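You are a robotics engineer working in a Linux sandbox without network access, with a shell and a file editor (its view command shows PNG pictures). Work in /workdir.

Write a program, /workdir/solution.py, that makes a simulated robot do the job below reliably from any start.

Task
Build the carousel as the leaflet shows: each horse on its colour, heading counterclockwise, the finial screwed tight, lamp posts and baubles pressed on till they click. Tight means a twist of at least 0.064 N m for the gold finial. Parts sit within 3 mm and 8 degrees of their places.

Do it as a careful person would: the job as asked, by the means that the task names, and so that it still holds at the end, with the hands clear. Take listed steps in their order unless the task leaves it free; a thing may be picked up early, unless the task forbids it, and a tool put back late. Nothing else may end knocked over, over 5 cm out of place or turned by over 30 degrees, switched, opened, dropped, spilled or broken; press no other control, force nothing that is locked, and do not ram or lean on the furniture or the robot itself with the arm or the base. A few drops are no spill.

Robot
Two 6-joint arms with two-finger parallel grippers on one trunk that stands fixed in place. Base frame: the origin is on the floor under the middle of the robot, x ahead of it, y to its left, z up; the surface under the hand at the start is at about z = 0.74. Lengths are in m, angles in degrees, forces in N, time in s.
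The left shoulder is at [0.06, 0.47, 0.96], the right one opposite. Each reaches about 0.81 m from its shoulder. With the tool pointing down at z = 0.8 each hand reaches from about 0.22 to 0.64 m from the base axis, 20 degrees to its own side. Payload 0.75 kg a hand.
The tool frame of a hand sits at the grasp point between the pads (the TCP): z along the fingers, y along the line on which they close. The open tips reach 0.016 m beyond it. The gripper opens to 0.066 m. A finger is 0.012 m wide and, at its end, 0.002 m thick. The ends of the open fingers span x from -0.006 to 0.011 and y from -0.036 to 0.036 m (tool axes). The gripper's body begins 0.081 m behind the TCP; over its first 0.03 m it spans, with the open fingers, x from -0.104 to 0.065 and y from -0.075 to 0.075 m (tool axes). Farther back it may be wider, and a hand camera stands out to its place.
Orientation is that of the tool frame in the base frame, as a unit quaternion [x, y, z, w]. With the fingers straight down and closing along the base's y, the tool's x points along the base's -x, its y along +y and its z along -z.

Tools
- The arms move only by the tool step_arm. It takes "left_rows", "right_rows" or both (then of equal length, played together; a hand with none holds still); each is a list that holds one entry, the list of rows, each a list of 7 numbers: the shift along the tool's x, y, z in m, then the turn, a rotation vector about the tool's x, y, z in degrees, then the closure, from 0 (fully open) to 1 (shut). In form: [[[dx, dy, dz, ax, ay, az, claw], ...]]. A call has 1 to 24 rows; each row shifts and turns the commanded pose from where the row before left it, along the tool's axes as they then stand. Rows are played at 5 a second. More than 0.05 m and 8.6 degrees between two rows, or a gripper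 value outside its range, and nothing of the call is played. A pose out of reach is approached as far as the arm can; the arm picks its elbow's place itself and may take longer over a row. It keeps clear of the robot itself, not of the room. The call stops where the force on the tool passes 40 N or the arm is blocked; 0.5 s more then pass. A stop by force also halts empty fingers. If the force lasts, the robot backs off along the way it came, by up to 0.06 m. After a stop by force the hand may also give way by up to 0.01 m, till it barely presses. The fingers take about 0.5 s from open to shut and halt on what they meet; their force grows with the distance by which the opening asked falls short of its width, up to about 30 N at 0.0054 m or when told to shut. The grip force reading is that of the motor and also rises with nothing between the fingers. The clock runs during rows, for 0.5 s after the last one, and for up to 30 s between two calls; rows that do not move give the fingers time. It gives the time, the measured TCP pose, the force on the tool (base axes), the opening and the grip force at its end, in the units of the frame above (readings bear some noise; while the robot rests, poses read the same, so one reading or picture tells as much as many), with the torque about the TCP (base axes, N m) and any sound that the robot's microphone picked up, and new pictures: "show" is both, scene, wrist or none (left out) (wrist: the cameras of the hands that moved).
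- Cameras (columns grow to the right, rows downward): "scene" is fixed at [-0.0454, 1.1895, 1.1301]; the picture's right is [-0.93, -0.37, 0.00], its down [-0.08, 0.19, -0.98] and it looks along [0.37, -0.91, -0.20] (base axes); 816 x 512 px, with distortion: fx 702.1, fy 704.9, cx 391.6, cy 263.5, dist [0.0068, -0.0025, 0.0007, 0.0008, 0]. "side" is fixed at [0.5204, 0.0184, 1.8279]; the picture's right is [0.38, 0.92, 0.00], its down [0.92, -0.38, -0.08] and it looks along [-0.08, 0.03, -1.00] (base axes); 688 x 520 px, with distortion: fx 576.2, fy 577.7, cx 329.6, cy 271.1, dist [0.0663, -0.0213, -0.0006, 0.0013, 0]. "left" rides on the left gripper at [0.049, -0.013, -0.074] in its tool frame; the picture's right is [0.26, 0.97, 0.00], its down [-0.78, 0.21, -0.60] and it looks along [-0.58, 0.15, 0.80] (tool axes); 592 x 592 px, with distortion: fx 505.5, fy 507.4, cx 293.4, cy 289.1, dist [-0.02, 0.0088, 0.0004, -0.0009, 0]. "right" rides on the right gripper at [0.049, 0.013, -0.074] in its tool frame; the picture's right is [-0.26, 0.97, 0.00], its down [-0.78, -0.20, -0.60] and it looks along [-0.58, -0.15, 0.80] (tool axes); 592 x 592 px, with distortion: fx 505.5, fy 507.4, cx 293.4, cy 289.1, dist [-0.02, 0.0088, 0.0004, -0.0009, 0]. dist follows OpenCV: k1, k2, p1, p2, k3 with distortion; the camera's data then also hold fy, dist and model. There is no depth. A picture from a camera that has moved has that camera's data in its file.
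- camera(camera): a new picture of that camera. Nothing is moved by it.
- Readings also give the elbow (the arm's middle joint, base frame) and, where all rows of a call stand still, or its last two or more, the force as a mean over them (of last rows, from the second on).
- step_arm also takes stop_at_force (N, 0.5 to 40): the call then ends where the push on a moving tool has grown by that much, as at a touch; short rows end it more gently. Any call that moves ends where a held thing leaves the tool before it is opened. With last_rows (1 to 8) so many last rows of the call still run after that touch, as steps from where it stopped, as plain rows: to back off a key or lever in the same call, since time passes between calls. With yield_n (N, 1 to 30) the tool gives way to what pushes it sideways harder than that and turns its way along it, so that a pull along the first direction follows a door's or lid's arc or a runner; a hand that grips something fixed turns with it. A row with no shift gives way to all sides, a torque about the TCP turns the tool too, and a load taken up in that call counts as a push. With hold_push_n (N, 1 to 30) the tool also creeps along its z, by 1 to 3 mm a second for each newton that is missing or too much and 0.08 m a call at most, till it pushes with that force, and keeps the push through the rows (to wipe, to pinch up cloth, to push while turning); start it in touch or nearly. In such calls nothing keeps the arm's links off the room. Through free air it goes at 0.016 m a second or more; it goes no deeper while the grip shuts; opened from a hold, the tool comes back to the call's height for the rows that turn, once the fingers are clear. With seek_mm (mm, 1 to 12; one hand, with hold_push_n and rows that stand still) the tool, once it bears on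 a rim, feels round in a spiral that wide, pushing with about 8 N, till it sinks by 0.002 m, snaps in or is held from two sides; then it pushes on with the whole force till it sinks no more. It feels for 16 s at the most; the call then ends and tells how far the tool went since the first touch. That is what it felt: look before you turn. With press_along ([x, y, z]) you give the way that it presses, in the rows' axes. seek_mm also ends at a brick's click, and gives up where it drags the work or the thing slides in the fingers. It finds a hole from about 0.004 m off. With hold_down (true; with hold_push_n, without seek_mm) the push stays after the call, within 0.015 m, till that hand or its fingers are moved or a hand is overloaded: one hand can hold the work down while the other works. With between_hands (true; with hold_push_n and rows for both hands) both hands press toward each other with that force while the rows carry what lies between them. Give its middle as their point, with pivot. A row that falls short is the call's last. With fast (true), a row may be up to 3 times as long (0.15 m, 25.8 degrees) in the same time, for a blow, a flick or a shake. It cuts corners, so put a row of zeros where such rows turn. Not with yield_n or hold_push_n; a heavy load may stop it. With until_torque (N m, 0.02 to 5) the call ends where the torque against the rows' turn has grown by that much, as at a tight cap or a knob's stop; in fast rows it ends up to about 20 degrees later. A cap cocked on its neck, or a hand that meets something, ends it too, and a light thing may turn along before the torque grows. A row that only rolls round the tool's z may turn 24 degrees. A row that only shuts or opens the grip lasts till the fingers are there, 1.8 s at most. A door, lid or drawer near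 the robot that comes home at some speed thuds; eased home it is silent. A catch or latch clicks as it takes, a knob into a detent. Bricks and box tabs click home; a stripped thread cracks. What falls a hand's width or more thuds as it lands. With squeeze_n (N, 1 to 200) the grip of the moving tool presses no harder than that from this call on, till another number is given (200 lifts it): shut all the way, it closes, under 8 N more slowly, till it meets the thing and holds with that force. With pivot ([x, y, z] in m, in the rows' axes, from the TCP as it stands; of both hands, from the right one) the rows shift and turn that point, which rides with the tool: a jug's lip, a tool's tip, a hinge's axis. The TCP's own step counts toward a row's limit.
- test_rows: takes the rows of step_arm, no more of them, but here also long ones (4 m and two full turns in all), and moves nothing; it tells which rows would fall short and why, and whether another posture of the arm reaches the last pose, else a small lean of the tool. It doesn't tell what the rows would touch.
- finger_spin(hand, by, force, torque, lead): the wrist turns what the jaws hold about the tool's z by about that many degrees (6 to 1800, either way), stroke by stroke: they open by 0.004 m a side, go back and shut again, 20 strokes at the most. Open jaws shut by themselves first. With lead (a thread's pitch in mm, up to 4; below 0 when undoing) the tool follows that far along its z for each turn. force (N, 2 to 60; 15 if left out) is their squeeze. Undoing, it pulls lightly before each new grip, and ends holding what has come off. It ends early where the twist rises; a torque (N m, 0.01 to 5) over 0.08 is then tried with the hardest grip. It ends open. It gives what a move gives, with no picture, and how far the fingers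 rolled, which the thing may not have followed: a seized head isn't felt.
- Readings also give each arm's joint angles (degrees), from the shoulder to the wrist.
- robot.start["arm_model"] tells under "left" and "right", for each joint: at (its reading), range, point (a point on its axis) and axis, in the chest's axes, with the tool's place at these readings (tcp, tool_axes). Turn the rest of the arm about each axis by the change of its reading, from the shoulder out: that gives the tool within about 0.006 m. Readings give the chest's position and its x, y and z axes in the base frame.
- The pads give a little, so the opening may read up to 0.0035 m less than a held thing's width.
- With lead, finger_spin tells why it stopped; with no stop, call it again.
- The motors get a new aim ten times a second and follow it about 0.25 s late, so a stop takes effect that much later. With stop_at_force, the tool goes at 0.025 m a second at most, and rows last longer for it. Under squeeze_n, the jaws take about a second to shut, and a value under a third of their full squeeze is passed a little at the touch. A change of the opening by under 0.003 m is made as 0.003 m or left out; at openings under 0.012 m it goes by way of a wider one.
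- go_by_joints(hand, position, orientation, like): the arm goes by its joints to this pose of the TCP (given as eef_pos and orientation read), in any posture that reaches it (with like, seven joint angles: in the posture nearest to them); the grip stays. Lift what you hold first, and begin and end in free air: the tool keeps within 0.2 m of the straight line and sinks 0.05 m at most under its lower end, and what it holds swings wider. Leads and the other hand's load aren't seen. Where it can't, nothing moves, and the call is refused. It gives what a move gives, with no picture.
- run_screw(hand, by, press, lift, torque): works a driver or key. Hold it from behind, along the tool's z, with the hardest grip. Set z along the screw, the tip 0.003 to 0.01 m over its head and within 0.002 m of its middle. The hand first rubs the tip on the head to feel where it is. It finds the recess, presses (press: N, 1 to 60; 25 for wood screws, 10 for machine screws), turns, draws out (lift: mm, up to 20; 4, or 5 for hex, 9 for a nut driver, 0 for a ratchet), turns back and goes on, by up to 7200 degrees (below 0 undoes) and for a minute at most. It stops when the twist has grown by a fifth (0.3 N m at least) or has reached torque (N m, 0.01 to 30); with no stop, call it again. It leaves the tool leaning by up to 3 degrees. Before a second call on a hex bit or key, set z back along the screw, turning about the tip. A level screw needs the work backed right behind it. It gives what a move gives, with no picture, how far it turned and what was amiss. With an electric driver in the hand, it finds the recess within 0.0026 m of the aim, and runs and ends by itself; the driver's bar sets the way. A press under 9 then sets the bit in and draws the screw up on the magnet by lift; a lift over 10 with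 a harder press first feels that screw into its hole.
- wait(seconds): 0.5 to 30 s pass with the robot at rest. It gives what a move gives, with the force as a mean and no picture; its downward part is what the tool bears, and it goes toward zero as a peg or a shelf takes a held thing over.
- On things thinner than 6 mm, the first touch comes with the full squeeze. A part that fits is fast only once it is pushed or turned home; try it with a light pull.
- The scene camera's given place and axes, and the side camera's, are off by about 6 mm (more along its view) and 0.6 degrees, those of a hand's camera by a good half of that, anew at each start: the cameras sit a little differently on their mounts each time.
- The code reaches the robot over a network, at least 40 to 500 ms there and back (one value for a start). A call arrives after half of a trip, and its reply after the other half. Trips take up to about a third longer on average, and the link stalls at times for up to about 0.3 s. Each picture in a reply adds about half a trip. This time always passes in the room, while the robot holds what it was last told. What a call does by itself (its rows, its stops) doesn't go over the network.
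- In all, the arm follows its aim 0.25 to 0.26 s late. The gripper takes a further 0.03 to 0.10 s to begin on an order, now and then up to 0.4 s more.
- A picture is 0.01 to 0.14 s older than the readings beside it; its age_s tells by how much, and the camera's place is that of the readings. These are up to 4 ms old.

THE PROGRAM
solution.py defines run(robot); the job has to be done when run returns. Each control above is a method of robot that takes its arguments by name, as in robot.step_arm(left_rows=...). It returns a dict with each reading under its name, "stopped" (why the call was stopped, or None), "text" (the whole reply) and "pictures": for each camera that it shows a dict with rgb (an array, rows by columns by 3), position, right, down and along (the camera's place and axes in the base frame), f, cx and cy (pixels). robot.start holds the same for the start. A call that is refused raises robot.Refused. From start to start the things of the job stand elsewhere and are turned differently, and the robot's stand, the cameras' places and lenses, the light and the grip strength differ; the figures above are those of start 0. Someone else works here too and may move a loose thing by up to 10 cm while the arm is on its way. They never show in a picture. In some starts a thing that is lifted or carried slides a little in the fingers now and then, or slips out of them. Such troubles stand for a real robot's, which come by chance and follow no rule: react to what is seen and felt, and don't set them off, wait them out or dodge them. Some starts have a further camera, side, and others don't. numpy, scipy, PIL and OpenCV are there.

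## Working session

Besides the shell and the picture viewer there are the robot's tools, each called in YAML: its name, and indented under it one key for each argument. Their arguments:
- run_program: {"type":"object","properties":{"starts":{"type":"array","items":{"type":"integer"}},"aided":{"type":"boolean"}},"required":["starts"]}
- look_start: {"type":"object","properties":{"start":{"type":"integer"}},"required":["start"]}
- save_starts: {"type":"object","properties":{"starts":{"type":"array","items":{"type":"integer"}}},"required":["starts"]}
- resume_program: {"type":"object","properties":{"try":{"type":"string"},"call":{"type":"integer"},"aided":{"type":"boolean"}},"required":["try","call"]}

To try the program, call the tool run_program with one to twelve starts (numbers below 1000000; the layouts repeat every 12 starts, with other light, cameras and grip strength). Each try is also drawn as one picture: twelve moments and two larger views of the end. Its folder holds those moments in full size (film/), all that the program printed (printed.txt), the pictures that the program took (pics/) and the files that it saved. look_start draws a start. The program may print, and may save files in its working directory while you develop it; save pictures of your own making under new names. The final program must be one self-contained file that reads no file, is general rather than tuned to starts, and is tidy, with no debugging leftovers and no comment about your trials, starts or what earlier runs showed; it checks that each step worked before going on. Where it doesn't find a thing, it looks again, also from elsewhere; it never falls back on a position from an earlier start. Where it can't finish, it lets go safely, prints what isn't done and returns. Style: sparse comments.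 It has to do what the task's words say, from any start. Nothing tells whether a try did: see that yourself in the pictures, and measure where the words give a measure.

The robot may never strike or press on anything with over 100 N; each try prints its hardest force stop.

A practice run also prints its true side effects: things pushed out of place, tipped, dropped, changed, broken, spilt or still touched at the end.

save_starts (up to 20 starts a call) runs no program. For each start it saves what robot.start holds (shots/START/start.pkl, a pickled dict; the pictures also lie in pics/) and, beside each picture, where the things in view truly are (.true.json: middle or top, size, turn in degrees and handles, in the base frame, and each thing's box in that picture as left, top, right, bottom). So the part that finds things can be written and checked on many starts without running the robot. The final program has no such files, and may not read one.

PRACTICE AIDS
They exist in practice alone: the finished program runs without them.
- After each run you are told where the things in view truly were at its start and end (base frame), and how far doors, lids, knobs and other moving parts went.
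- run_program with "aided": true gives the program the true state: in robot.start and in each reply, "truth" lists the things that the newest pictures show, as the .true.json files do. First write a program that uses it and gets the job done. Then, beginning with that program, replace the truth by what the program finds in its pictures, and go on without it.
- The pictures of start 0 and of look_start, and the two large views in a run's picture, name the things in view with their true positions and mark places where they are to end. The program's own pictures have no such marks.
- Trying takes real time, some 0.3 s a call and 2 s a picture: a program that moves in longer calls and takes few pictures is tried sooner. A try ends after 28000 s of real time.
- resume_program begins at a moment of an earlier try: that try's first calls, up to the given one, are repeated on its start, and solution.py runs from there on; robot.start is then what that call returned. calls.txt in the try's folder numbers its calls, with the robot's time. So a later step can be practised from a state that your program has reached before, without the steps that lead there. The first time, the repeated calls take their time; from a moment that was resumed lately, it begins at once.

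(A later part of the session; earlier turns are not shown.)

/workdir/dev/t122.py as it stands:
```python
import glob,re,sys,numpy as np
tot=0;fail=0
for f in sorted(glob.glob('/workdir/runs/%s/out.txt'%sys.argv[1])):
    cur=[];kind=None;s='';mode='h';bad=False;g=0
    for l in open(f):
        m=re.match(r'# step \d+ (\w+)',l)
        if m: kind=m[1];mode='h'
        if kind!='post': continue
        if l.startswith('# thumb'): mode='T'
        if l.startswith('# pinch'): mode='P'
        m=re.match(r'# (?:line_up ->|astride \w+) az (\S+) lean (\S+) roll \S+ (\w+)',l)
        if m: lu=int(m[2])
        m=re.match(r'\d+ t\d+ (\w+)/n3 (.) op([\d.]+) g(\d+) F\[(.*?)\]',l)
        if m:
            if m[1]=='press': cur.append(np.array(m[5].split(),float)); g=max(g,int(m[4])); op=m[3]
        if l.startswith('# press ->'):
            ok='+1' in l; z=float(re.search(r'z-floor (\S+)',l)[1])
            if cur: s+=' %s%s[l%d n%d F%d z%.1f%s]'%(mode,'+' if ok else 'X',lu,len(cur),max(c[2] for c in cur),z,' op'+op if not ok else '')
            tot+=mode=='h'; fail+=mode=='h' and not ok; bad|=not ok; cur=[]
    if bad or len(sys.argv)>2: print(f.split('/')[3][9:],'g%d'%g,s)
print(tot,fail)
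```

```bash
cd /workdir; cat src/40_arm.py
```

```text
# ---------------------------------------------------------------- arms

UPPER_ARM, FOREARM, HAND = np.array([0.06, 0, 0.3]), 0.3, 0.1997
STRAIGHT_ELBOW = np.arctan2(UPPER_ARM[0], UPPER_ARM[2])
JOINT_LOW = np.array([-175, -104, 2, -175, -105, -175]) * DEG
JOINT_HIGH = np.array([175, 73, 178, 175, 126, 175]) * DEG
FULL_OPENING, PAD_END, PAD_HALF = 66 * MM, np.array([2.5, 0, 16]) * MM, 6 * MM
FRICTION = np.array([0.26, 0.85, 0.42, 0.15, 0.18, 0.3]) * DEG
COMPLIANCE = np.array([0.38, 0.29, 0.25, 0.5, 0.34, 1.75]) * DEG
JITTER = np.array([0.08, 0.2, 0.25, 0.3, 0.25, 0.3]) * DEG
RUNWAY, RUNWAY_TILTS = 9 * MM, combos(*[(-2, -1, 0, 1, 2)] * 3).T * DEG
SHOULDER, JOINT_WEIGHTS = np.eye(6)[1], np.array([1, 1, 0.8, 0.35, 0.35, 0.2])
PARKED = np.array([0, -17, 110, 0, 85, 0]) * DEG
WORKPLACE = shift(0.52, 0, 0.79)
# Spread of the joint zeros, of the camera on its bracket and of the shoulder's place beside the deck.
ERROR_SPREAD = np.r_[[2.5 * DEG] * 6, [3.5 * MM] * 3, [0.4 * DEG] * 3, 0.05, 0.05, 0.012, 0.7 * DEG, 0.7 * DEG, 3 * DEG]
READING_SPREAD = np.r_[[0.15 * MM] * 3, [0.045 * DEG] * 3]


def links(q):
    """Frames of the upper arm, the forearm and the tool, seen from the shoulder."""
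    q = np.moveaxis(q, -1, 0)
    upper = turn(Z, q[0]) @ turn(Y, q[1])
    fore = upper @ shift(*UPPER_ARM) @ turn(Y, q[2])
    return upper, fore, fore @ shift(z=FOREARM) @ turn(Z, q[3]) @ turn(Y, q[4]) @ turn(Z, q[5]) @ shift(z=HAND)


def angles(tool, near=None):
    """The joint angles of tool poses seen from the shoulder, with the wrist posture nearest to `near`."""
    wrist = tool[..., :3, 3] - HAND * tool[..., :3, 2]
    span, upper = norm(wrist, axis=-1), norm(UPPER_ARM)
    waist = np.arctan2(wrist[..., 1], wrist[..., 0])
    slope = np.arccos(wrist[..., 2] / span)
    lift = slope - np.arccos(np.clip((upper ** 2 + span ** 2 - FOREARM ** 2) / (2 * upper * span), -1, 1))
    droop = slope + np.arccos(np.clip((FOREARM ** 2 + span ** 2 - upper ** 2) / (2 * FOREARM * span), -1, 1))
    lift = lift - np.arctan2(UPPER_ARM[0], UPPER_ARM[2])
    rest = turn(Y, -droop) @ turn(Z, -waist) @ tool
    q = np.stack([waist, lift, droop - lift, np.arctan2(rest[..., 1, 2], rest[..., 0, 2]),
                  np.arccos(np.clip(rest[..., 2, 2], -1, 1)), np.arctan2(rest[..., 2, 1], -rest[..., 2, 0])], -1)
    flipped = wrap(q * (1, 1, 1, 1, -1, 1) + (0, 0, 0, np.pi, 0, np.pi))
    if near is None:
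        flip = np.abs(q[..., 3]) > 110 * DEG
    else:
        flip = np.abs(wrap(flipped - near)).sum(-1) < np.abs(wrap(q - near)).sum(-1)
    return np.where(flip[..., None], flipped, q)


def sag(q):
    """How far the soft joints hang beyond their command under the arm's own weight."""
    _, fore, tool = links(q)
    hand = 0.1 * tool[..., :3, 2] - 0.03 * tool[..., :3, 0]
    outward = np.stack([np.cos(q[..., 0]), np.sin(q[..., 0]), 0 * q[..., 0]], -1)
    elbow, forearm, reach = ((v * outward).sum(-1) for v in (fore[..., :3, 3], FOREARM * fore[..., :3, 2], hand))
    moment = np.cross(hand, (0, 0, -1))
    pitch = (fore @ turn(Z, q[..., 3]))[..., :3, 1]
    return DEG * np.stack([0 * elbow, 3.8 * elbow + 1.5 * forearm + 0.5 * reach, 1.9 * forearm + 1.5 * reach,
                           4 * (moment * fore[..., :3, 2]).sum(-1), 2.5 * (moment * pitch).sum(-1),
                           5 * (moment * tool[..., :3, 2]).sum(-1)], -1)


def jacobian(q, point):
    """Shift and turn of a point on the tool (in tool axes) per radian of each joint."""
    poses = links(q + 1e-6 * np.eye(7, 6, -1))[2] @ shift(*point)
    return np.array([gap(poses[0], pose) for pose in poses[1:]]).T / 1e-6


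def joint_room(q):
    return np.minimum(q - JOINT_LOW, JOINT_HIGH - q).min(-1)


def strain(q):
    """A cost for awkward postures, infinite where the arm cannot work."""
    room, bend, pitch = joint_room(q) / DEG, q[..., 2] / DEG, np.abs(q[..., 4]) / DEG
    cost = sum(most * np.clip((soft - value) / (soft - hard), 0, None) ** 2 + np.where(value < hard, np.inf, 0)
               for value, hard, soft, most in ((room, 5, 14, 1), (bend, 29, 52, 1.5), (pitch, 13, 40, 3)))
    return cost + np.where(np.abs(q[..., 0]) > 100 * DEG, np.inf, 0)


class Arm:
    """One arm: its calibration against the deck and its moves. Joint angles q are as read."""

    def __init__(self, robot, side):
        self.robot, self.side = robot, side
        sign = 1 if side == "right" else -1
        self.signs = np.array([sign, 1, 1, sign, 1, sign])
        self.shoulder = shift(*np.add(robot.start["chest position"], robot.start["arm_model"][side]["point"][1]))
        self.whites, self.mishaps, self.clicked = [], [], False
        self.note(robot.start)
        self.aim, self.bias, self.claw = self.q - sag(self.q), np.zeros(6), 0.0
        self.command = links(self.aim)[2]
        self.bracket = inv(self.shoulder @ links(self.q)[2]) @ View(robot.start["pictures"][side]).read
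        self.stand = inv(WORKPLACE) @ self.shoulder
        self.errors, self.sightings = np.zeros(18), []
        self.part = self.hold = self.run = None

    def note(self, reply):
        def read(name):
            return np.array(reply[f"{self.side}_{name}"], float)

        tool = frame(Rotation.from_quat(read("orientation")).as_matrix(), read("eef_pos"))
        joints = np.delete(read("joint angles"), 2) * DEG * self.signs
        self.q, self.locked = angles(inv(self.shoulder) @ tool, joints), joints[2] < STRAIGHT_ELBOW
        self.wrench, self.opening = np.r_[read("contact_force"), read("moment")], float(read("opening"))
        self.reply = reply
        self.clicked |= "snap" in str(reply.get("heard"))

    @property
    def base(self):
        return self.stand @ twist(self.errors[12:])

    @property
    def mount(self):
        return self.bracket @ twist(self.errors[6:12])

    def tool(self, q=None):
        return self.base @ links((self.q if q is None else q) + self.errors[:6])[2]

    def held(self):
        return self.tool() @ self.hold

    def joints(self, tool, near=None):
        return angles(inv(self.base) @ tool, near) - self.errors[:6]

    def cost(self, q):
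        """A cost for awkward postures and for those near one that has failed."""
        return strain(q + self.errors[:6]) + sum(3 * bell((q - bad) * JOINT_WEIGHTS, 8 * DEG) for bad in self.mishaps)

    def cameras(self, q, errors):
        return self.stand @ twist(errors[12:]) @ links(q + errors[:6])[2] @ self.bracket @ twist(errors[6:12])

    def calibrate(self, q, camera, firmness):
        """Takes in one more measured camera pose and fits the arm's errors to all of them."""
        spread = inv(firmness) + np.diag(READING_SPREAD ** 2)
        self.sightings.append((q, camera, np.linalg.cholesky(inv(spread)).T))
        qs, cameras, weights = (np.array(v) for v in zip(*self.sightings))

        def misses(errors):
            return (weights @ gap(cameras, self.cameras(qs, errors))[..., None])[..., 0]

        trust = np.ones(len(qs))
        for _ in range(5):
            now = misses(self.errors)
            slopes = np.stack([misses(self.errors + step) - now for step in 1e-5 * np.diag(ERROR_SPREAD)], -1) / 1e-5
            slopes, now = (slopes * trust[:, None, None]).reshape(-1, 18), (now * trust[:, None]).ravel()
            self.errors = self.errors - ERROR_SPREAD * np.linalg.solve(
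                slopes.T @ slopes + np.eye(18), slopes.T @ now + self.errors / ERROR_SPREAD)
            trust = 1 / np.sqrt(1 + (misses(self.errors) ** 2).sum(1) / 40)
        return norm(misses(self.errors)[-1])

    def send(self, aim):
        """Commands a posture, to be reached by the joints; False if the robot refuses."""
        tool = self.shoulder @ links(aim)[2]
        try:
            self.note(self.robot.go_by_joints(hand=self.side, position=tool[:3, 3].tolist(),
                                              orientation=Rotation.from_matrix(tool[:3, :3]).as_quat().tolist(),
                                              like=np.insert(aim * self.signs / DEG, 2, 0).tolist()))
        except self.robot.Refused:
            return False
        self.aim, self.command, self.bias = aim, links(aim)[2], np.zeros(6)
        return True

    def swing(self, q):
        """Goes by the joints, straight to this posture; False if the robot refuses."""
        sent = self.send(q - sag(q) + FRICTION * np.clip((q - self.q) / FRICTION, -1, 1))
        if sent:
            self.take_stock()
        return sent

    def unlock(self):
        """Frees an elbow that has gone past straight: high up, with the wrist folded to its stop, it has to bend."""
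        high = np.r_[self.q[0], min(self.q[1], 20 * DEG), self.q[2:]]
        folded = [np.r_[high[:2], bend * DEG, 0, JOINT_HIGH[4], high[5]] for bend in (12, 25, 50)]
        for aim in (*np.linspace(self.q, high, 3)[1:], *np.linspace(high, folded[0], 4)[1:-1], *folded):
            self.send(aim)

    def take_stock(self):
        """Raises Trouble if the last move lost the part, was stopped or locked the elbow."""
        stop, part = self.reply["stopped"], self.part
        if stop:
            self.aim, self.command = self.q, links(self.q)[2]
        if part and (self.opening < MM or "left the tool" in str(stop)):
            part.pose, part.state, self.part = self.held(), MISSING, None
            raise Trouble(f"the {part.kind.name} slipped out of the hand")
        if stop:
            self.mishaps.append(self.q)
            raise Trouble(f"the {self.side} arm was stopped")
        if self.locked:
            self.mishaps.append(self.aim)
            self.unlock()
            raise Trouble(f"the {self.side} elbow went past straight")

    def play(self, aims, opening=None, **options):
        """Plays these commanded postures, one a row."""
        if opening is not None:
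            self.claw = float(np.clip(1 - opening / FULL_OPENING, 0, 1))
        path = [self.aim]
        for aim in aims:
            if np.abs(aim - path[-1]).max() > 60 * DEG:
                raise Trouble(f"the {self.side} arm cannot follow that path")
            for pieces in itertools.count(1):
                postures = np.linspace(path[-1], aim, pieces + 1)
                steps = gap(links(postures[:-1])[2], links(postures[1:])[2])
                if (norm(steps.reshape(-1, 2, 3), axis=2) < (0.045, 8.3 * DEG)).all():
                    break
            path += list(postures[1:])
        for first in range(1, len(path), 24):
            rows = []
            for self.aim in path[first:first + 24]:
                step = untwist(inv(self.command) @ links(self.aim)[2])
                shifted, turned = step[:3].round(4), (step[3:] / DEG).round(2)
                self.command = self.command @ twist(np.r_[shifted, turned * DEG])
                rows.append([*shifted.tolist(), *turned.tolist(), self.claw])
            self.note(self.robot.step_arm(**{f"{self.side}_rows": [rows]}, **options))
            cut_short = re.search(r"out of reach.*?row (\d+)", self.reply["text"])
            if cut_short:
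                self.aim = np.mean(path[:first + int(cut_short[1])][-2:], 0)
                self.command = links(self.aim)[2]
                self.mishaps.append(self.q)
            self.take_stock()
            if cut_short:
                break

    def rest(self, rows=1, opening=None, **options):
        self.play([self.aim] * rows, opening, **options)

    def course(self, tools, pace):
        """Commands that take the tool straight through these poses, allowing for sag and friction."""
        aims, start, q = [], self.tool(), self.q
        drag = np.clip((self.aim - self.bias - q + sag(q)) / FRICTION, -1, 1)
        for tool in tools:
            step = gap(start, tool)
            count = int(max(norm(step[:3]) / pace, norm(step[3:]) / (7.7 * DEG))) + 1
            for share in np.arange(1, count + 1) / count:
                before, q = q, self.joints(nudged(start, step * share), q)
                drag = np.clip(drag + (q - before) / (0.06 * DEG), -1, 1)
                aims.append(q - sag(q) + FRICTION * drag + self.bias)
            start = tool
        return aims

    def glide(self, *tools, pace=0.02, **options):
        self.play(self.course(tools, pace), **options)

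    def slacken(self, **options):
        """Takes all push off the tool."""
        self.play([self.q - sag(self.q)], **options)

    def motions(self, point):
        """How a point of the tool moves per radian of each joint."""
        return self.base[:3, :3] @ jacobian(self.q + self.errors[:6], point)[:3]

    def give(self, force, point):
        """The change of command that makes a point of the tool push with this force."""
        return COMPLIANCE * (force @ self.motions(point))

    def land(self, tool, **options):
        """Rises and comes down on this pose with every joint sliding, so that friction acts alike each time."""
        q, drag = self.joints(tool, self.q), FRICTION * np.sign(self.run)
        here, there = self.q - sag(self.q) - drag, q - sag(q) + self.bias
        top = there - drag - 2 * self.run
        end = there + drag
        self.play([here, here - self.run / 2, top, top, end - 1.5 * self.run, end - self.run, end, end], **options)

    def confirm(self, tool, slack):
        """Raises Trouble unless the fingertips have got this near to a pose."""
        if norm(apply(self.tool() - tool, [PAD_END])) > slack:
            self.mishaps.append(self.joints(tool, self.q))
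            raise Trouble(f"the {self.side} hand falls short")

    def poise(self, tool, point, tolerance, tries=4):
        """Lands on a pose in free air till a point of the tool is near enough, learning how far the joints fall short."""
        q, place = self.joints(tool, self.q), tool @ shift(*point)
        tops = [nudged(place, np.r_[0, 0, RUNWAY, tilt]) for tilt in RUNWAY_TILTS]
        runs = q - self.joints(np.array(tops) @ shift(*-point), q)
        merits = (np.abs(runs) / JITTER).min(1) - np.abs(runs).max(1) // (8 * DEG)
        self.run = runs[(merits + np.minimum(joint_room(q - 2 * runs) / DEG - 3, 0)).argmax()]
        for attempt in range(tries):
            self.land(tool)
            self.confirm(tool, 13 * MM)
            self.bias = self.bias + (q - self.q) / (1.2 + attempt)
            if norm(apply(self.tool(), [point])[0] - place[:3, 3]) < tolerance:
                break

    def lift(self, height, pace=0.02):
        """Goes straight up, drawing in where the arm would be stretched too far, or else by the shoulder alone."""
        tool = raised(self.tool(), height)
        inward = unit(np.r_[(self.base - tool)[:2, 3], 0])
        tools = shift(*np.outer(inward, np.arange(0, height, 3 * MM))) @ tool
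        aims = self.course([tools[np.argmax(self.joints(tools, self.q)[:, 2] + self.errors[2] > 22 * DEG)]], pace)
        if np.abs(np.diff([self.aim, *aims], axis=0)).max() > 30 * DEG or joint_room(aims[-1]) < 0:
            aims = [self.aim - SHOULDER * (2 * height + 2 * FRICTION)]
        self.play(aims)

    def locate(self, view):
        """Gives a view of this arm its camera's pose and the fingers that stand in it."""
        tool = self.tool(view.q)
        view.pose = tool @ self.mount
        view.screens = [(FINGER, tool @ shift(y=view.opening / 2)), (FINGER_MATE, tool @ shift(y=-view.opening / 2))]

    def look(self):
        self.rest(show="wrist")
        view = View(self.reply["pictures"][self.side])
        view.arm, view.q, view.opening = self, self.q, self.opening
        self.locate(view)
        white = view.white_point()
        if white is not None and self.part is None:
            self.whites.append(white)
        view.classify(np.median(self.whites or [(4.9, 4.85, 4.8)], 0))
        return view
```

```bash
cd /workdir; ls runs | grep 032; cat runs/032_start122/ev.txt | head -70; grep -n "FORCES\|def press" -A1 src_bak13/85_fitting.py src_bak13/90_builder.py | head -60
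```

```text
032_start120
032_start121
032_start122
032_start123
032_start124
032_start125
032_start126
032_start127
032_start128
032_start129
032_start130
032_start131
  21 t45 calibrate -> left n10 err[-0.5  0.5  0.2  3.5 -1.  -1.3]
  60 t112 calibrate -> right n10 err[-0.7  0.2  0.1  4.9  1.1 -1.6]
  76 t132 seek -> missing purpleH pinkH tealH lower upper whiteH bauble bauble bauble bauble finial post post post post
  76 t132 seek -> missing 
  76 t132 map_bench -> 36 views cpu40 canopy(-15,179,t0) purpleH(-170,-41,t0) pinkH(-178,-254,t0) tealH(-207,-147,t0) lower(-155,-284,t90) upper(4,-295,t0) whiteH(-143,-92,t0) bauble(101,139,t0) bauble(102,242,t1) bauble(75,286,t85) bauble(124,210,t80) finial(-135,140,t85) post(118,104,t89) post(129,-238,t110) post(33,-224,t90) post(94,-133,t88)
  76 t132 make_way ck=132.0
  76 t132  move_aside bauble(101.8,139.1,-26.2)
  76 t132   grasp bauble (101.8,139.1,-26.2) l az -81 lean 39 roll 0 camunder op27
  79 t168    sight -> (102.1,138.9,-26.8) [true-(-0.1,0.1,0.1) tilt0 yaw-90 vs tilt0 yaw175]
  86 t181    feel_hold -> op14.4 [true-(-0.4,0.1,0.9) tilt3 yaw-91 vs tilt2 yaw174]
  86 t181   set_aside left
  86 t181    put_down (-177.0,37.0,-50.0) tilt0 ()
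  94 t196  move_aside bauble(124.2,210.9,-30.4)
  94 t196   grasp bauble (124.2,210.9,-30.4) l az -74 lean 27 roll 7 camunder op27
  98 t203    sight -> (124.2,210.3,-30.5) [true-(-0.2,1.0,0.5) tilt83 yaw-89 vs tilt81 yaw90]
 104 t214    feel_hold -> op14.4 [true-(0.2,0.5,0.5) tilt83 yaw-59 vs tilt82 yaw89]
 104 t214   set_aside left
 104 t214    put_down (4.5,379.8,-43.1) tilt83 ()
 112 t228 step 0 post ck=227.9 cpu47 wall392 mem296
 112 t228  grasp post (33.2,-224.3,-31.3) r az -30 lean 25 roll 0 camover op23
 117 t239   sight -> (32.8,-223.8,-30.7) [true-(0.2,-0.2,-0.3) tilt90 yaw64 vs tilt89 yaw-115]
 123 t249   feel_hold -> op12.6 [true-(1.0,0.2,-1.0) tilt90 yaw60 vs tilt86 yaw-118]
 123 t249  put_down (-40.5,-402.5,-50.0) tilt0 ()
 130 t263  grasp post (-40.5,-402.5,-27.0) r az 60 lean 0 roll 0 camover op24
 134 t269   sight -> (-40.2,-402.9,-24.7) [true-(0.2,-0.1,-2.3) tilt0 yaw138 vs tilt0 yaw60]
 141 t282   feel_hold -> op12.2 [true-(-0.6,-0.4,-2.0) tilt1 yaw138 vs tilt0 yaw59]
 141 t282  put_down (-244.5,-57.5,-50.0) tilt0 ()
 149 t299  grasp post (-244.5,-57.5,-27.0) l az 105 lean 15 roll 0 camover op24
 155 t308   sight -> (-245.3,-56.7,-25.6) [true-(-0.7,-0.3,-1.4) tilt0 yaw78 vs tilt0 yaw0]
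 161 t318   feel_hold -> op12.4 [true-(-0.3,-1.1,-1.7) tilt1 yaw79 vs tilt0 yaw0]
 169 t333  line_up -> az -71 lean 14 roll 1 camover [true-(-0.5,-0.3,-0.0) tilt0 yaw-98 vs tilt0 yaw-172]
 173 t342  peck -> True (0.3,-1.1,2.4)
 176 t346  sink -> True (0.6,-0.8,1.7)
 179 t350  HEARD snap
 179 t350  press -> clicks+1 z-floor 5.0 F[ 4. -2. 18.]
 182 t354 step 1 post ck=354.4 cpu53 wall551 mem296
 182 t354  grasp post (94.6,-133.9,-30.2) r az 29 lean 35 roll 0 camover op24
 186 t363   sight -> (94.3,-134.2,-30.0) [true-(0.7,1.2,-1.0) tilt90 yaw-62 vs tilt89 yaw117]
 192 t374   feel_hold -> op12.8 [true-(0.1,0.6,0.7) tilt90 yaw-60 vs tilt90 yaw120]
 192 t374  put_down (-52.0,-422.4,-43.2) tilt90 ()
 202 t392  grasp post (-40.5,-402.5,-43.2) r az 10 lean 0 roll 0 camover op24
 205 t398   sight -> (-33.2,-404.8,-41.7) [true-(0.2,-0.2,-1.3) tilt90 yaw-31 vs tilt88 yaw149]
 205 t398  grasp post (-33.2,-404.8,-41.7) r az -149 lean 15 roll 7 camover op24
 207 t403   sight -> (-33.4,-404.8,-42.2) [true-(0.4,-0.2,-0.8) tilt90 yaw-31 vs tilt88 yaw149]
 212 t413   STOPPED lift/n3 stopped in row 3 (right hand): the held thing left the tool; the commanded pose is now the measured one
 212 t413   TROUBLE the lamp post slipped out of the hand @ set_in fetch grasp lift play take_stock
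 212 t413 recover 
 213 t414 find post
 220 t424  sight -> (-42.3,-399.8,-43.3) [true-(0.3,-0.2,0.3) tilt90 yaw155 vs tilt89 yaw154]
 220 t424  seek -> missing 
 220 t424 step 1 post ck=424.1 cpu57 wall627 mem296
 220 t424  grasp post (-42.3,-399.8,-43.3) r az 64 lean 0 roll 0 camover op24
 222 t430   sight -> (-42.2,-400.0,-41.6) [true-(0.2,-0.0,-1.4) tilt90 yaw155 vs tilt88 yaw154]
 229 t443   feel_hold -> op11.6 [true-(-0.0,-0.7,-1.0) tilt90 yaw153 vs tilt88 yaw154]
 229 t443  put_down (-29.0,-422.4,-43.2) tilt90 ()
 236 t455  grasp post (-40.5,-402.5,-43.2) r az -52 lean 43 roll 7 camunder op24
 240 t461   sight -> (-41.1,-399.4,-41.6) [true-(1.1,-1.6,-1.4) tilt90 yaw-150 vs tilt89 yaw-149]
 246 t472   feel_hold -> op12.4 [true-(1.2,-2.0,-1.1) tilt90 yaw-148 vs tilt88 yaw-149]
 255 t488  line_up -> az 62 lean 47 roll 0 camover [true-(-0.3,-0.6,-0.1) tilt1 yaw-121 vs tilt1 yaw-172]
 258 t494  peck -> True (-0.9,-0.4,0.0)
 261 t497  sink -> True (-0.2,-1.2,-0.3)
 266 t505  HEARD snap
 266 t505  press -> clicks+1 z-floor 3.3 F[ 4.  3. 12.]
 269 t509 step 2 post ck=508.8 cpu62 wall743 mem296
 269 t509  grasp post (118.9,105.0,-31.2) l az -80 lean 36 roll 7 camunder op24
 273 t517   TROUBLE the lamp post is not where it was @ persist step set_in fetch grasp sight
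 273 t517 recover 
 274 t518 find post
 280 t527  TROUBLE the lamp post is not where it was @ build persist find sight
 280 t527  seek -> missing 
src_bak13/85_fitting.py:137:    def press(self, arm, point, floor, clicks, centring=0.0):
src_bak13/85_fitting.py-138-        """Presses harder and harder with a point of the tool, till there is one more click or it sinks to the floor.
```

```bash
cd /workdir; python3 dev/t122.py '03[3789]_*'; python3 dev/t122.py '03[12]_*'
```

```text
141 g32  h+[l41 n3 F16 z1.0] h+[l40 n4 F19 z0.3] hX[l77 n5 F20 z-0.7 op11.6] T+[l77 n5 F20 z-5.3] h+[l40 n4 F20 z-0.7]
143 g34  h+[l53 n2 F13 z2.1] h+[l38 n2 F14 z1.8] hX[l38 n6 F18 z2.8 op12.6] T+[l38 n4 F18 z6.4] h+[l61 n3 F16 z2.2]
146 g28  hX[l78 n6 F17 z2.5 op11.7] T+[l78 n3 F15 z6.3] h+[l89 n5 F17 z-1.8] h+[l53 n5 F18 z2.0] h+[l39 n5 F18 z0.9]
147 g33  h+[l46 n4 F19 z2.2] hX[l48 n6 F20 z1.9 op12.6] T+[l48 n5 F21 z5.8] h+[l40 n4 F20 z1.8] h+[l39 n5 F15 z2.5]
151 g33  h+[l55 n3 F16 z2.7] h+[l62 n3 F17 z2.6] hX[l57 n6 F18 z2.6 op12.7] T+[l57 n5 F22 z6.9] h+[l40 n4 F21 z1.1]
154 g34  hX[l47 n5 F22 z-2.9 op12.5] T+[l47 n5 F22 z6.5] h+[l54 n3 F15 z2.4] h+[l53 n4 F19 z2.4] hX[l45 n6 F19 z-0.8 op11.7] T+[l45 n4 F20 z8.8]
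156 g34  h+[l24 n5 F16 z1.2] h+[l38 n5 F25 z1.4] h+[l47 n4 F18 z1.1] hX[l61 n6 F21 z1.9 op12.6] T+[l61 n6 F27 z7.3]
157 g34  h+[l62 n3 F15 z3.5] h+[l47 n5 F22 z2.0] h+[l40 n4 F21 z2.3] hX[l79 n6 F19 z2.3 op11.5] T+[l79 n2 F11 z9.4]
163 g26  h+[l78 n5 F20 z2.2] h+[l61 n5 F20 z-3.7] h+[l60 n2 F15 z2.1] hX[l40 n4 F20 z-1.0 op12.9] T+[l40 n5 F23 z7.4]
167 g28  h+[l53 n3 F14 z2.4] hX[l38 n6 F19 z2.3 op12.8] T+[l38 n5 F23 z6.4] h+[l39 n4 F18 z1.1] h+[l53 n4 F18 z2.0]
168 g34  hX[l39 n6 F18 z2.5 op12.5] T+[l39 n5 F24 z6.9] h+[l61 n3 F14 z1.0] h+[l38 n2 F13 z2.0] h+[l44 n6 F16 z1.6]
192 12
120 g28  hX[l38 n5 F20 z-0.5 op12.7] T+[l38 n4 F16 z6.7] h+[l47 n6 F18 z-8.0] h+[l78 n4 F18 z5.1] h+[l39 n4 F15 z3.9]
95 1
```

```bash
cd /workdir; sed -n 70,150p runs/032_start122/ev.txt | cut -c1-220; sed -n 137,160p src_bak13/85_fitting.py
```

```text
 280 t527  seek -> missing 
 280 t527 step 2 post ck=527.0 cpu65 wall762 mem296
 280 t527  grasp post (68.3,106.6,-30.8) l az -97 lean 35 roll 0 camunder op24
 282 t532   sight -> (68.3,108.3,-30.1) [true-(-0.3,-1.3,-0.9) tilt90 yaw171 vs tilt89 yaw173]
 288 t543   feel_hold -> op12.4 [true-(0.2,-1.6,-0.2) tilt90 yaw169 vs tilt89 yaw175]
 297 t558  line_up -> az 2 lean 53 roll -1 camover [true-(0.3,0.2,0.5) tilt1 yaw7 vs tilt1 yaw165]
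 302 t568  peck -> True (-1.1,-0.2,1.3)
 305 t572  sink -> True (0.6,0.1,0.9)
 308 t576  HEARD snap
 308 t576  press -> clicks+1 z-floor 4.8 F[-2.  4. 14.]
 311 t580 step 3 post ck=580.2 cpu67 wall835 mem296
 311 t580  grasp post (129.5,-238.6,-37.2) r az 59 lean 40 roll 12 camunder op57
 315 t588   sight -> (130.0,-238.4,-36.9) [true-(-0.0,0.4,-0.1) tilt111 yaw-15 vs tilt110 yaw79]
 321 t598   feel_hold -> op45.2 [true-(1.0,0.8,-0.7) tilt110 yaw-13 vs tilt110 yaw80]
 321 t598  set_aside right
 321 t598   put_down (-256.7,-76.8,-38.2) tilt97 (2,)
 328 t611   find post
 337 t626    sight -> (-244.0,-56.3,-43.8) [true-(-0.0,0.3,0.8) tilt90 yaw149 vs tilt91 yaw-40]
 337 t626    seek -> missing 
 337 t626  grasp post (-244.0,-56.3,-43.8) r az 88 lean 15 roll 7 camunder op24
 342 t634   sight -> (-244.2,-56.3,-42.1) [true-(0.2,0.3,-0.9) tilt90 yaw149 vs tilt90 yaw-33]
 348 t645   feel_hold -> op11.6 [true-(0.2,0.4,-0.2) tilt90 yaw149 vs tilt90 yaw-35]
 348 t645  put_down (-20.6,-414.0,-43.2) tilt90 ()
 356 t660  grasp post (-40.5,-402.5,-43.2) r az -29 lean 49 roll 0 camunder op24
 361 t669   sight -> (-42.2,-402.3,-41.9) [true-(2.2,-1.7,-1.1) tilt90 yaw-120 vs tilt89 yaw65]
 368 t682   feel_hold -> op12.6 [true-(2.0,-0.7,-0.7) tilt90 yaw-121 vs tilt88 yaw64]
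 376 t696  line_up -> az 15 lean 39 roll 1 camover [true-(-1.6,-1.0,0.4) tilt1 yaw145 vs tilt1 yaw7]
 381 t708  peck -> True (0.4,0.1,2.6)
 384 t711  sink -> True (1.6,1.9,1.3)
 393 t723  HEARD snap
 393 t723  STOPPED press/n3 stopped in row 2 (right hand): the force on the tool passed its limit at 40 N (the readings are from after the stop); the commanded pose is now the measured one
 393 t723  TROUBLE the right arm was stopped @ persist step set_in press play take_stock
 393 t723 recover 
 394 t724  set_aside right
 394 t724   put_down (-34.5,-398.0,-50.0) tilt0 ()
 395 t726    STOPPED hover/n3 stopped in row 3 (right hand): the force on the tool passed its limit at 40 N (the readings are from after the stop); the commanded pose is now the measured one
 395 t726    TROUBLE the right arm was stopped @ hover move travel glide play take_stock
 395 t726 recover 
 396 t727  set_aside right
 396 t727   put_down (-34.5,-398.0,-50.0) tilt0 ()
 398 t730    STOPPED cross/n3 stopped (right hand): the force on the tool passed its limit at 43 N (the readings are from after the stop); the commanded pose is now the measured one
 398 t730    TROUBLE the right arm was stopped @ move travel cross swing_far swing take_stock
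 398 t730 recover 
 399 t731  set_aside right
 399 t731   put_down (-34.5,-398.0,-50.0) tilt0 ()
 400 t733    STOPPED cross/n3 stopped (right hand): the held thing left the tool; the commanded pose is now the measured one
 400 t733    TROUBLE the lamp post slipped out of the hand @ move travel cross swing_far swing take_stock
 400 t733 recover 
 401 t734 find post
 409 t747  TROUBLE the lamp post is not where it was @ build persist find sight
 409 t747  seek -> missing 
 409 t747 step 3 post ck=747.2 cpu79 wall1065 mem296
 409 t747  grasp post (92.0,-103.6,-13.5) r az 27 lean 44 roll 3 camunder op24
 413 t755   TROUBLE the lamp post is not where it was @ persist step set_in fetch grasp sight
 413 t755 recover 
 414 t756 find post
 420 t766  TROUBLE the lamp post is not where it was @ build persist find sight
 420 t766  seek -> missing 
 420 t766 step 3 post ck=765.9 cpu81 wall1085 mem296
 420 t766  grasp post (-31.5,-109.4,-30.8) r az 104 lean 36 roll -7 camunder op24
 422 t772   TROUBLE the lamp post is not where it was @ persist step set_in fetch grasp sight
 422 t772 recover 
 423 t773 find post
 429 t784  TROUBLE the lamp post is not where it was @ build persist find sight
 429 t784  seek -> missing 
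 429 t784 step 3 post ck=783.8 cpu83 wall1106 mem296
 429 t784  grasp post (77.9,115.9,-31.0) l az -90 lean 20 roll -3 camover op24
 432 t792   TROUBLE the lamp post is not where it was @ persist step set_in fetch grasp sight
 432 t792 recover 
 433 t793 find post
 439 t801  TROUBLE the lamp post is not where it was @ build persist find sight
 439 t801  seek -> missing 
 439 t801 step 3 post ck=801.4 cpu86 wall1126 mem296
 439 t801  grasp post (41.9,-75.9,5.8) r az 9 lean 59 roll 0 camunder op24
 443 t810   TROUBLE the lamp post is not where it was @ persist step set_in fetch grasp sight
 443 t810 recover 
 444 t812 find post
 452 t825  TROUBLE the lamp post is not where it was @ build persist find sight
 452 t825  seek -> missing 
 452 t825 step 3 post ck=825.2 cpu89 wall1148 mem296
 452 t825  grasp post (-42.2,-139.9,-30.1) r az 69 lean 15 roll 0 camunder op24
    def press(self, arm, point, floor, clicks, centring=0.0):
        """Presses harder and harder with a point of the tool, till there is one more click or it sinks to the floor.

        `centring` is the share of its sideways drift that is made good each time, so that a tall part does not jam."""
        aim, first = arm.aim, apply(arm.tool(), [point])[0]
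        for force in np.minimum(np.arange(6, 48, 3), 28):
            place = apply(arm.tool(), [point])[0]
            if self.clicks() > clicks or place[2] < floor:
                break
            aim = aim + centring * (arm.joints(shift(*(first - place)[:2]) @ arm.tool(), arm.q) - arm.q)
            arm.play([aim + arm.give(force * DOWN, point)] * 2)

    def thumb(self, part):
        """Presses a part home with the fingertips on its top."""
        top, clicks = raised(part.pose, 2 * part.shape.middle[2] - MM), self.clicks()
        corners = shift(*PAD_END) @ shift(-5 * MM * np.clip(SLANTS / (15 * DEG), -1, 1))
        tools = top @ SPINS @ inv(corners @ turn(Y, np.pi - SLANTS))[:, None]
        costs = np.array([effort(arm, tools, self.terrain(part), THUMB_GAP) for arm in self.arms]) + 3 * SLANT_COSTS[:, None]
        if not np.isfinite(costs.min()):
            raise Trouble(f"no hand gets at the top of the {part.kind.name}")
        side, slant, spin = np.unravel_index(costs.argmin(), costs.shape)
        arm, tool, point = self.arms[side], tools[slant, spin], corners[slant, :3, 3]
        self.hover(arm, tool)
        arm.rest(4, THUMB_GAP)
```

```bash
cd /workdir; python3 dev/t122.py '03[12]_*' all; cat runs/040_start180/printed.txt; cat runs/040_start191/printed.txt
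```

```text
108 g24  h+[l77 n4 F19 z4.2] h+[l62 n3 F17 z3.2] h+[l77 n4 F18 z3.7] h+[l75 n4 F18 z3.4]
109 g28  h+[l40 n4 F22 z2.7] h+[l40 n5 F17 z4.7] h+[l40 n3 F19 z4.3] h+[l38 n2 F17 z4.5]
110 g29  h+[l40 n3 F19 z4.4] h+[l45 n4 F22 z4.5] h+[l53 n3 F18 z4.3] h+[l48 n2 F17 z5.1]
111 g34  h+[l74 n2 F16 z4.8] h+[l48 n4 F22 z3.8] h+[l36 n3 F20 z3.4] h+[l48 n3 F17 z5.4]
112 g29  h+[l40 n4 F14 z3.9] h+[l39 n2 F16 z3.6] h+[l62 n4 F21 z4.0] h+[l39 n5 F14 z2.6]
113 g33  h+[l47 n4 F24 z2.3] h+[l78 n4 F21 z4.5] h+[l44 n5 F26 z3.2] h+[l47 n3 F19 z4.1]
114 g25  h+[l52 n2 F15 z3.9] h+[l77 n2 F15 z4.7] h+[l77 n4 F20 z3.7] h+[l61 n4 F22 z3.3]
115 g33  h+[l78 n2 F15 z4.5] h+[l62 n2 F16 z4.5] h+[l61 n3 F16 z3.7] h+[l40 n3 F20 z2.9]
116 g34  h+[l47 n3 F20 z5.2] h+[l80 n2 F15 z4.4] h+[l33 n4 F23 z3.4] h+[l79 n2 F16 z4.9]
117 g33  h+[l40 n3 F18 z3.9] h+[l33 n3 F20 z4.1] h+[l47 n3 F18 z3.5] h+[l78 n4 F20 z3.3]
118 g34  h+[l47 n4 F20 z2.4] h+[l54 n2 F16 z4.4] h+[l45 n3 F16 z3.7] h+[l53 n3 F19 z4.1]
119 g25  h+[l53 n3 F14 z3.5] h+[l15 n3 F20 z4.4] h+[l80 n3 F19 z4.2] h+[l39 n4 F21 z2.5]
120 g28  hX[l38 n5 F20 z-0.5 op12.7] T+[l38 n4 F16 z6.7] h+[l47 n6 F18 z-8.0] h+[l78 n4 F18 z5.1] h+[l39 n4 F15 z3.9]
121 g34  h+[l61 n3 F20 z2.9] h+[l45 n3 F18 z4.0] h+[l61 n4 F21 z4.0] h+[l77 n4 F21 z3.1]
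122 g34  h+[l14 n2 F18 z5.0] h+[l47 n4 F12 z3.3] h+[l53 n2 F14 z4.8]
123 g28  h+[l47 n3 F17 z4.0] h+[l77 n4 F22 z3.0] h+[l39 n5 F19 z2.4] h+[l40 n2 F16 z4.0]
124 g34  h+[l40 n3 F19 z3.9] h+[l54 n2 F16 z4.3] h+[l61 n3 F16 z3.1] h+[l38 n2 F16 z3.9]
125 g33  h+[l54 n2 F16 z4.3] h+[l54 n2 F13 z4.4] h+[l44 n2 F15 z4.0] h+[l78 n3 F17 z4.0]
126 g34  h+[l52 n4 F22 z4.3] h+[l76 n4 F23 z3.9] h+[l78 n3 F20 z4.2] h+[l61 n4 F18 z4.5]
127 g29  h+[l39 n3 F20 z4.1] h+[l61 n3 F16 z4.6] h+[l61 n3 F20 z4.5] h+[l40 n3 F20 z3.7]
128 g34  h+[l62 n4 F21 z4.9] h+[l78 n3 F17 z4.1] h+[l33 n3 F20 z3.9] h+[l39 n4 F20 z3.7]
129 g34  h+[l42 n2 F15 z6.2] h+[l62 n4 F22 z3.7] h+[l46 n5 F23 z4.2] h+[l76 n4 F19 z4.3]
130 g33  h+[l52 n3 F18 z4.0] h+[l54 n2 F15 z4.6] h+[l52 n2 F16 z3.8] h+[l53 n3 F19 z4.0]
131 g28  h+[l45 n5 F21 z3.3] h+[l88 n5 F22 z4.2] h+[l38 n7 F24 z-9.5] h+[l78 n5 F20 z2.6]
95 1
Trouble: the left hand falls short.
Trouble: the white horse is not where it was.
Trouble: the right arm was stopped.
Trouble: the lamp post does not click.
Trouble: the lamp post is not in its place.
The carousel is built.
Trouble: the lamp post does not click.
Trouble: the lamp post does not click.
Trouble: the lamp post does not click.
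Trouble: the lamp post is not in its place.
Trouble: the left camera cannot be brought there.
Trouble: the canopy is not where it was.
The carousel is built.
```

```bash
cd /workdir; cat src/64_grips.py; sed -n '/^class Kind/,$p' src/20_shapes.py; grep -n -i "post" src/20_shapes.py
```

```text
# ---------------------------------------------------------------- grips

SLANTS = np.array([0, 15, 25, 33, 40, 47, 54, 62, 75, 90, 105, 120, 135, -15, -25, -33, -40, -47, -54, -62, -75, -90,
                   -105, -120, -135]) * DEG
SLANT_COSTS = np.where(np.abs(SLANTS) > 80 * DEG, np.inf, 0.5 * SLANTS ** 2)
SPIN_STEP = 7.5 * DEG
SPINS = turn(Z, np.arange(48) * SPIN_STEP)
FINGER_ROOM, RELEASE_ROOM, HOVER, LINE_UP = np.array([11, 5, 35, 12]) * MM
HOP_COST = 3.0


def holds(kind, on_its_side=False):
    """For each slant of the fingers against a part's axis, the part's pose in the hand that pinches it.

    At positive slants the camera is above the fingers when the part is upright."""
    sin, cos = np.abs(np.sin(SLANTS)), np.cos(SLANTS)
    depth = kind.width / 2 if kind not in HORSES else 6 * MM if on_its_side else 20 * MM
    beyond = np.minimum(8 * MM * sin, depth - MM - PAD_HALF * np.abs(cos))
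    height = kind.grip_height - PAD_HALF * (1 - sin) * np.sign(cos)
    return shift(*PAD_END) @ turn(Y, np.pi - SLANTS) @ shift(np.sign(SLANTS) * beyond, 0, -height)


def grips(kind, poses):
    """The hand's pose for each pose of a part, slant and spin."""
    return np.reshape([pose @ SPINS @ inv(holds(kind, abs(pose[2, 1]) > 0.5))[:, None] for pose in poses],
                      (-1, len(SLANTS), len(SPINS), 4, 4))


def levelled(kind, pose):
    """A round part's pose, turned about its axis till its y axis is level."""
    return pose if kind.period else pose @ turn(Z, np.arctan2(-pose[2, 1], -pose[2, 0]))


def effort(arm, tools, terrain, opening, rise=HOVER / 2):
    """A cost for working at each of these tool poses, which are reached from above; infinite where it cannot be."""
    shape, tools = tools.shape[:-2], tools.reshape(-1, 4, 4)
    cost = np.where(tools[:, 2, 2] < 0.1, 0, np.inf)
    q = arm.joints(tools)
    cost += arm.cost(q) + 0.3 * arm.cost(arm.joints(raised(tools, rise), q))
    good = np.isfinite(cost)
    good[good] = terrain.clears(tools[good], opening)
    good[good] = terrain.spares(arm, q[good])
    cost[good] += 1.0 * ~terrain.clears(tools[good], opening, 3 * MM)
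    cost[good] += 0.6 * (terrain.headroom(tools[good], BODY_POINTS, 20 * MM) < 5 * MM)
    return np.where(good, cost, np.inf).reshape(shape)


def alike(kind, costs):
    """The least of the costs of spins that give the same grip."""
    return costs.reshape(*costs.shape[:-1], -1, round(kind.period / SPIN_STEP) or 1).min(-2)


def symmetries(kind):
    return SPINS[::round(kind.period / SPIN_STEP) or 1]


def attitudes(azimuths, leans, spins):
    """Turns of the tool in which its fingers close about level."""
    azimuth, lean, spin = combos(azimuths, leans, spins) * DEG
    poses = turn(Z, azimuth) @ turn(Y, np.pi - lean) @ turn(Z, spin)
    return poses[np.abs(poses[:, 2, 1]) < 0.4]


def odd_grips(part, turns, depths):
    """Yields sets of grips with these turns that do for moving a part: tool poses, their opening and their costs."""
    skews = np.arcsin(np.minimum(np.abs(turns[:, :3, 1] @ part.pose[:3, 2]), 1))
    for height, width, least, greatest in part.kind.pinches:
        for most, depth in itertools.product((greatest,) if least else (8 * DEG, greatest), depths):
            chosen = (skews >= least) & (skews <= most)
            tools = shift(*apply(part.pose, [(0, 0, height)])[0]) @ turns[chosen] @ shift(-PAD_END[0], 0, -depth * MM)
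            costs = 2 * np.minimum(skews[chosen], 0.6) + 3 * np.abs(tools[:, 2, 1]) + 0.5 * tools[:, 2, 2] + 0.2 * depth - 1.6
            if len(tools):
                yield tools, width + 8 * MM + 15 * MM * np.sin(most - least), costs


def any_grip(part, arm, terrain):
    """The best of the odd grips: its cost, the tool's pose and the opening."""
    best = np.inf, None, None
    turns = attitudes(range(0, 360, 10), range(0, 60, 5), range(0, 360, 10))
    if part.kind in HORSES:
        turns = turns[np.abs(turns[:, :3, 2] @ part.pose[:3, 2]) < 0.4]
    for tools, opening, costs in odd_grips(part, turns, (10.5, 13)):
        costs = costs + effort(arm, tools, terrain, opening) + 2.5 * (part.kind in HORSES)
        if costs.min() < best[0]:
            best = costs.min(), tools[costs.argmin()], opening
    return best


def efforts(kind, poses, arms, terrain, room, rise=HOVER / 2):
    """The effort for each arm, pose of a part, slant and spin."""
    return np.array([effort(arm, grips(kind, poses), terrain, kind.width + room, rise) for arm in arms])


def best_grip(part, arms, terrain, ahead=0.0, onward=(0.5, 0.5)):
    """The cheapest grip on a part: its cost, the arm, the tool's pose and the opening.

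    `ahead` holds the costs that follow each arm, slant and spin, `onward` those that follow each arm's odd grips."""
    kind, options = part.kind, []
    pose = levelled(kind, part.pose)
    tools = grips(kind, [pose])[0]
    if kind in HORSES:
        forward, _, upward = np.moveaxis(tools[..., :3, 2] @ pose[:3, :3], -1, 0)
        head_in_way = (forward < -0.3) & (upward > -0.2)
        ahead = ahead + np.where(head_in_way, np.inf, 4 * np.maximum(upward + 0.2, 0))
    for room, penalty in ((FINGER_ROOM, 0), (7 * MM, 0.7)):
        costs = efforts(kind, pose[None], arms, terrain, room)[:, 0] + ahead + 6 * np.abs(tools[..., 2, 1]) + penalty
        side, slant, spin = np.unravel_index(costs.argmin(), costs.shape)
        options.append((costs.min(), arms[side], tools[slant, spin], kind.width + room))
    for arm, later in zip(arms, onward):
        if min(option[0] for option in options) > later + 1.5:
            cost, tool, opening = any_grip(part, arm, terrain)
            options.append((cost + later, arm, tool, opening))
    return min(options, key=lambda option: option[0])


def best_pose(arm, poses, terrain, room, extra=0.0, rise=HOVER / 2):
    """Of these poses for the part in the hand and their equals, the cheapest: its cost, index and pose."""
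    if not len(poses):
        return np.inf, None, None
    poses = poses[:, None] @ symmetries(arm.part.kind)
    costs = effort(arm, poses @ inv(arm.hold), terrain, arm.opening + room, rise) + np.reshape(extra, (-1, 1))
    index = np.unravel_index(costs.argmin(), costs.shape)
    return costs[index], index[0], poses[index]


def remote(points, arms):
    """Whether these points lie near the end of the arms' reach or near the nook behind the deck."""
    reach = np.min([norm(points[..., :2] - arm.base[:2, 3], axis=-1) for arm in arms], 0)
    return (reach > 0.61) | (norm(points[..., :2] - KEY_SPOT[:2], axis=-1) < 0.17)


def free_spots(radius, arms, terrain, whim=0.0):
    """Places on free, level ground near either arm and between them; `whim` varies the choice."""
    heights = terrain.heights
    level = np.abs(heights - ground(FLOOR_PLAN)) + cv2.morphologyEx(heights, cv2.MORPH_GRADIENT, disc_mask(1)) < MM
    level[tuple(cells(TRAY_SOCKETS).T)] = False
    level &= (FLOOR_PLAN[..., 0] > -0.29) & (np.abs(FLOOR_PLAN[..., 1]) < 0.55) & ~remote(FLOOR_PLAN, arms)
    spare = CELL * cv2.distanceTransform(np.uint8(level & (heights < -0.02)), cv2.DIST_L2, 3) - radius
    fair = np.where(spare > 8 * MM, np.minimum(spare, 0.045), -9) - 0.03 * norm(FLOOR_PLAN - (-0.1, 0), axis=2)
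    fair += whim * cv2.resize(RANDOM.normal(size=(20, 36)), fair.shape[::-1], interpolation=cv2.INTER_CUBIC)
    off = np.array([np.abs(norm(FLOOR_PLAN - arm.base[:2, 3], axis=2) - 0.48) for arm in arms])
    scores = [fair - 0.3 * remoteness for remoteness in (*off, off.max(0))]
    return [FLOOR_PLAN[np.unravel_index(score.argmax(), score.shape)] for score in scores if score.max() > -1]


def resting_places(part, arms, terrain):
    """Poses in which a part can be put down: standing, and lying if it lies now.

    For a part that has been put down again and again, other spots are tried."""
    kind, lying = part.kind, part.pose[2, 2] < 0.8
    turns = list(turn(Z, np.arange(0, kind.period or 1e-6, 30 * DEG)))
    if lying and kind is not CANOPY:
        spin = np.arctan2(part.pose[2, 1], -part.pose[2, 0])
        turns += list(turn(Z, np.arange(0, 360, 30) * DEG) @ turn(Y, kind.rests[1]) @ turn(Z, spin))
    radius = kind.shape.radius if lying or kind is CANOPY else 20 * MM
    spots = free_spots(radius, arms, terrain, 4 * MM * np.clip(part.moves - 2, 0, 4))
    places = [shift(*spot) @ attitude @ shift(z=-kind.shape.middle[2]) for spot in spots for attitude in turns]
    return dropped(kind.shape, np.reshape(places, (-1, 4, 4)))


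class Route:
    """The cheapest way to get a part into a grip that serves all the goals, putting it down and taking it anew if need be."""

    def __init__(self, part, goals, arms, terrain):
        kind = part.kind
        self.places = resting_places(part, arms, terrain)
        rests = alike(kind, efforts(kind, self.places, arms, terrain, FINGER_ROOM))
        ahead = alike(kind, efforts(kind, goals, arms, terrain, RELEASE_ROOM, kind.mouth + LINE_UP)).mean(1)
        ahead = ahead + SLANT_COSTS[:, None]
        wobbly = (self.places[:, 2, 2] > 0.9) * (kind is POST) * 2.0
        for _ in range(3):
            self.worth = (rests + ahead[:, None]).min((0, 2, 3), initial=np.inf) + HOP_COST + wobbly
            ahead = np.minimum(ahead, (rests + self.worth[:, None, None]).min(1, initial=np.inf))
        tilting = np.abs(self.places[:, 2, 2] - part.pose[2, 2])
        onward = (rests.min((2, 3)) + self.worth + 10 * tilting).min(1, initial=np.inf) + 1
        self.cost, self.arm, self.tool, self.opening = best_grip(
            part, arms, terrain, np.tile(ahead, len(SPINS) // ahead.shape[2]), onward)


def longest_stroke(arm, pose, hold, terrain):
    """The longest row of hand poses that turns the finial clockwise where it stands."""
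    tools = np.tile(pose @ SPINS[::-1] @ inv(hold), (2, 1, 1))
    costs, q = effort(arm, tools, terrain, FINIAL.width + FINGER_ROOM), arm.joints(tools)
    best, first = slice(0, 0), 0
    for last in range(len(tools)):
        if costs[last] > 2.5:
            first = last + 1
        elif np.abs(q[last] - q[last - 1]).max() > 20 * DEG:
            first = last
        if best.stop - best.start < last + 1 - first <= 22:
            best = slice(first, last + 1)
    return tools[best]
94:def post_shape():
```

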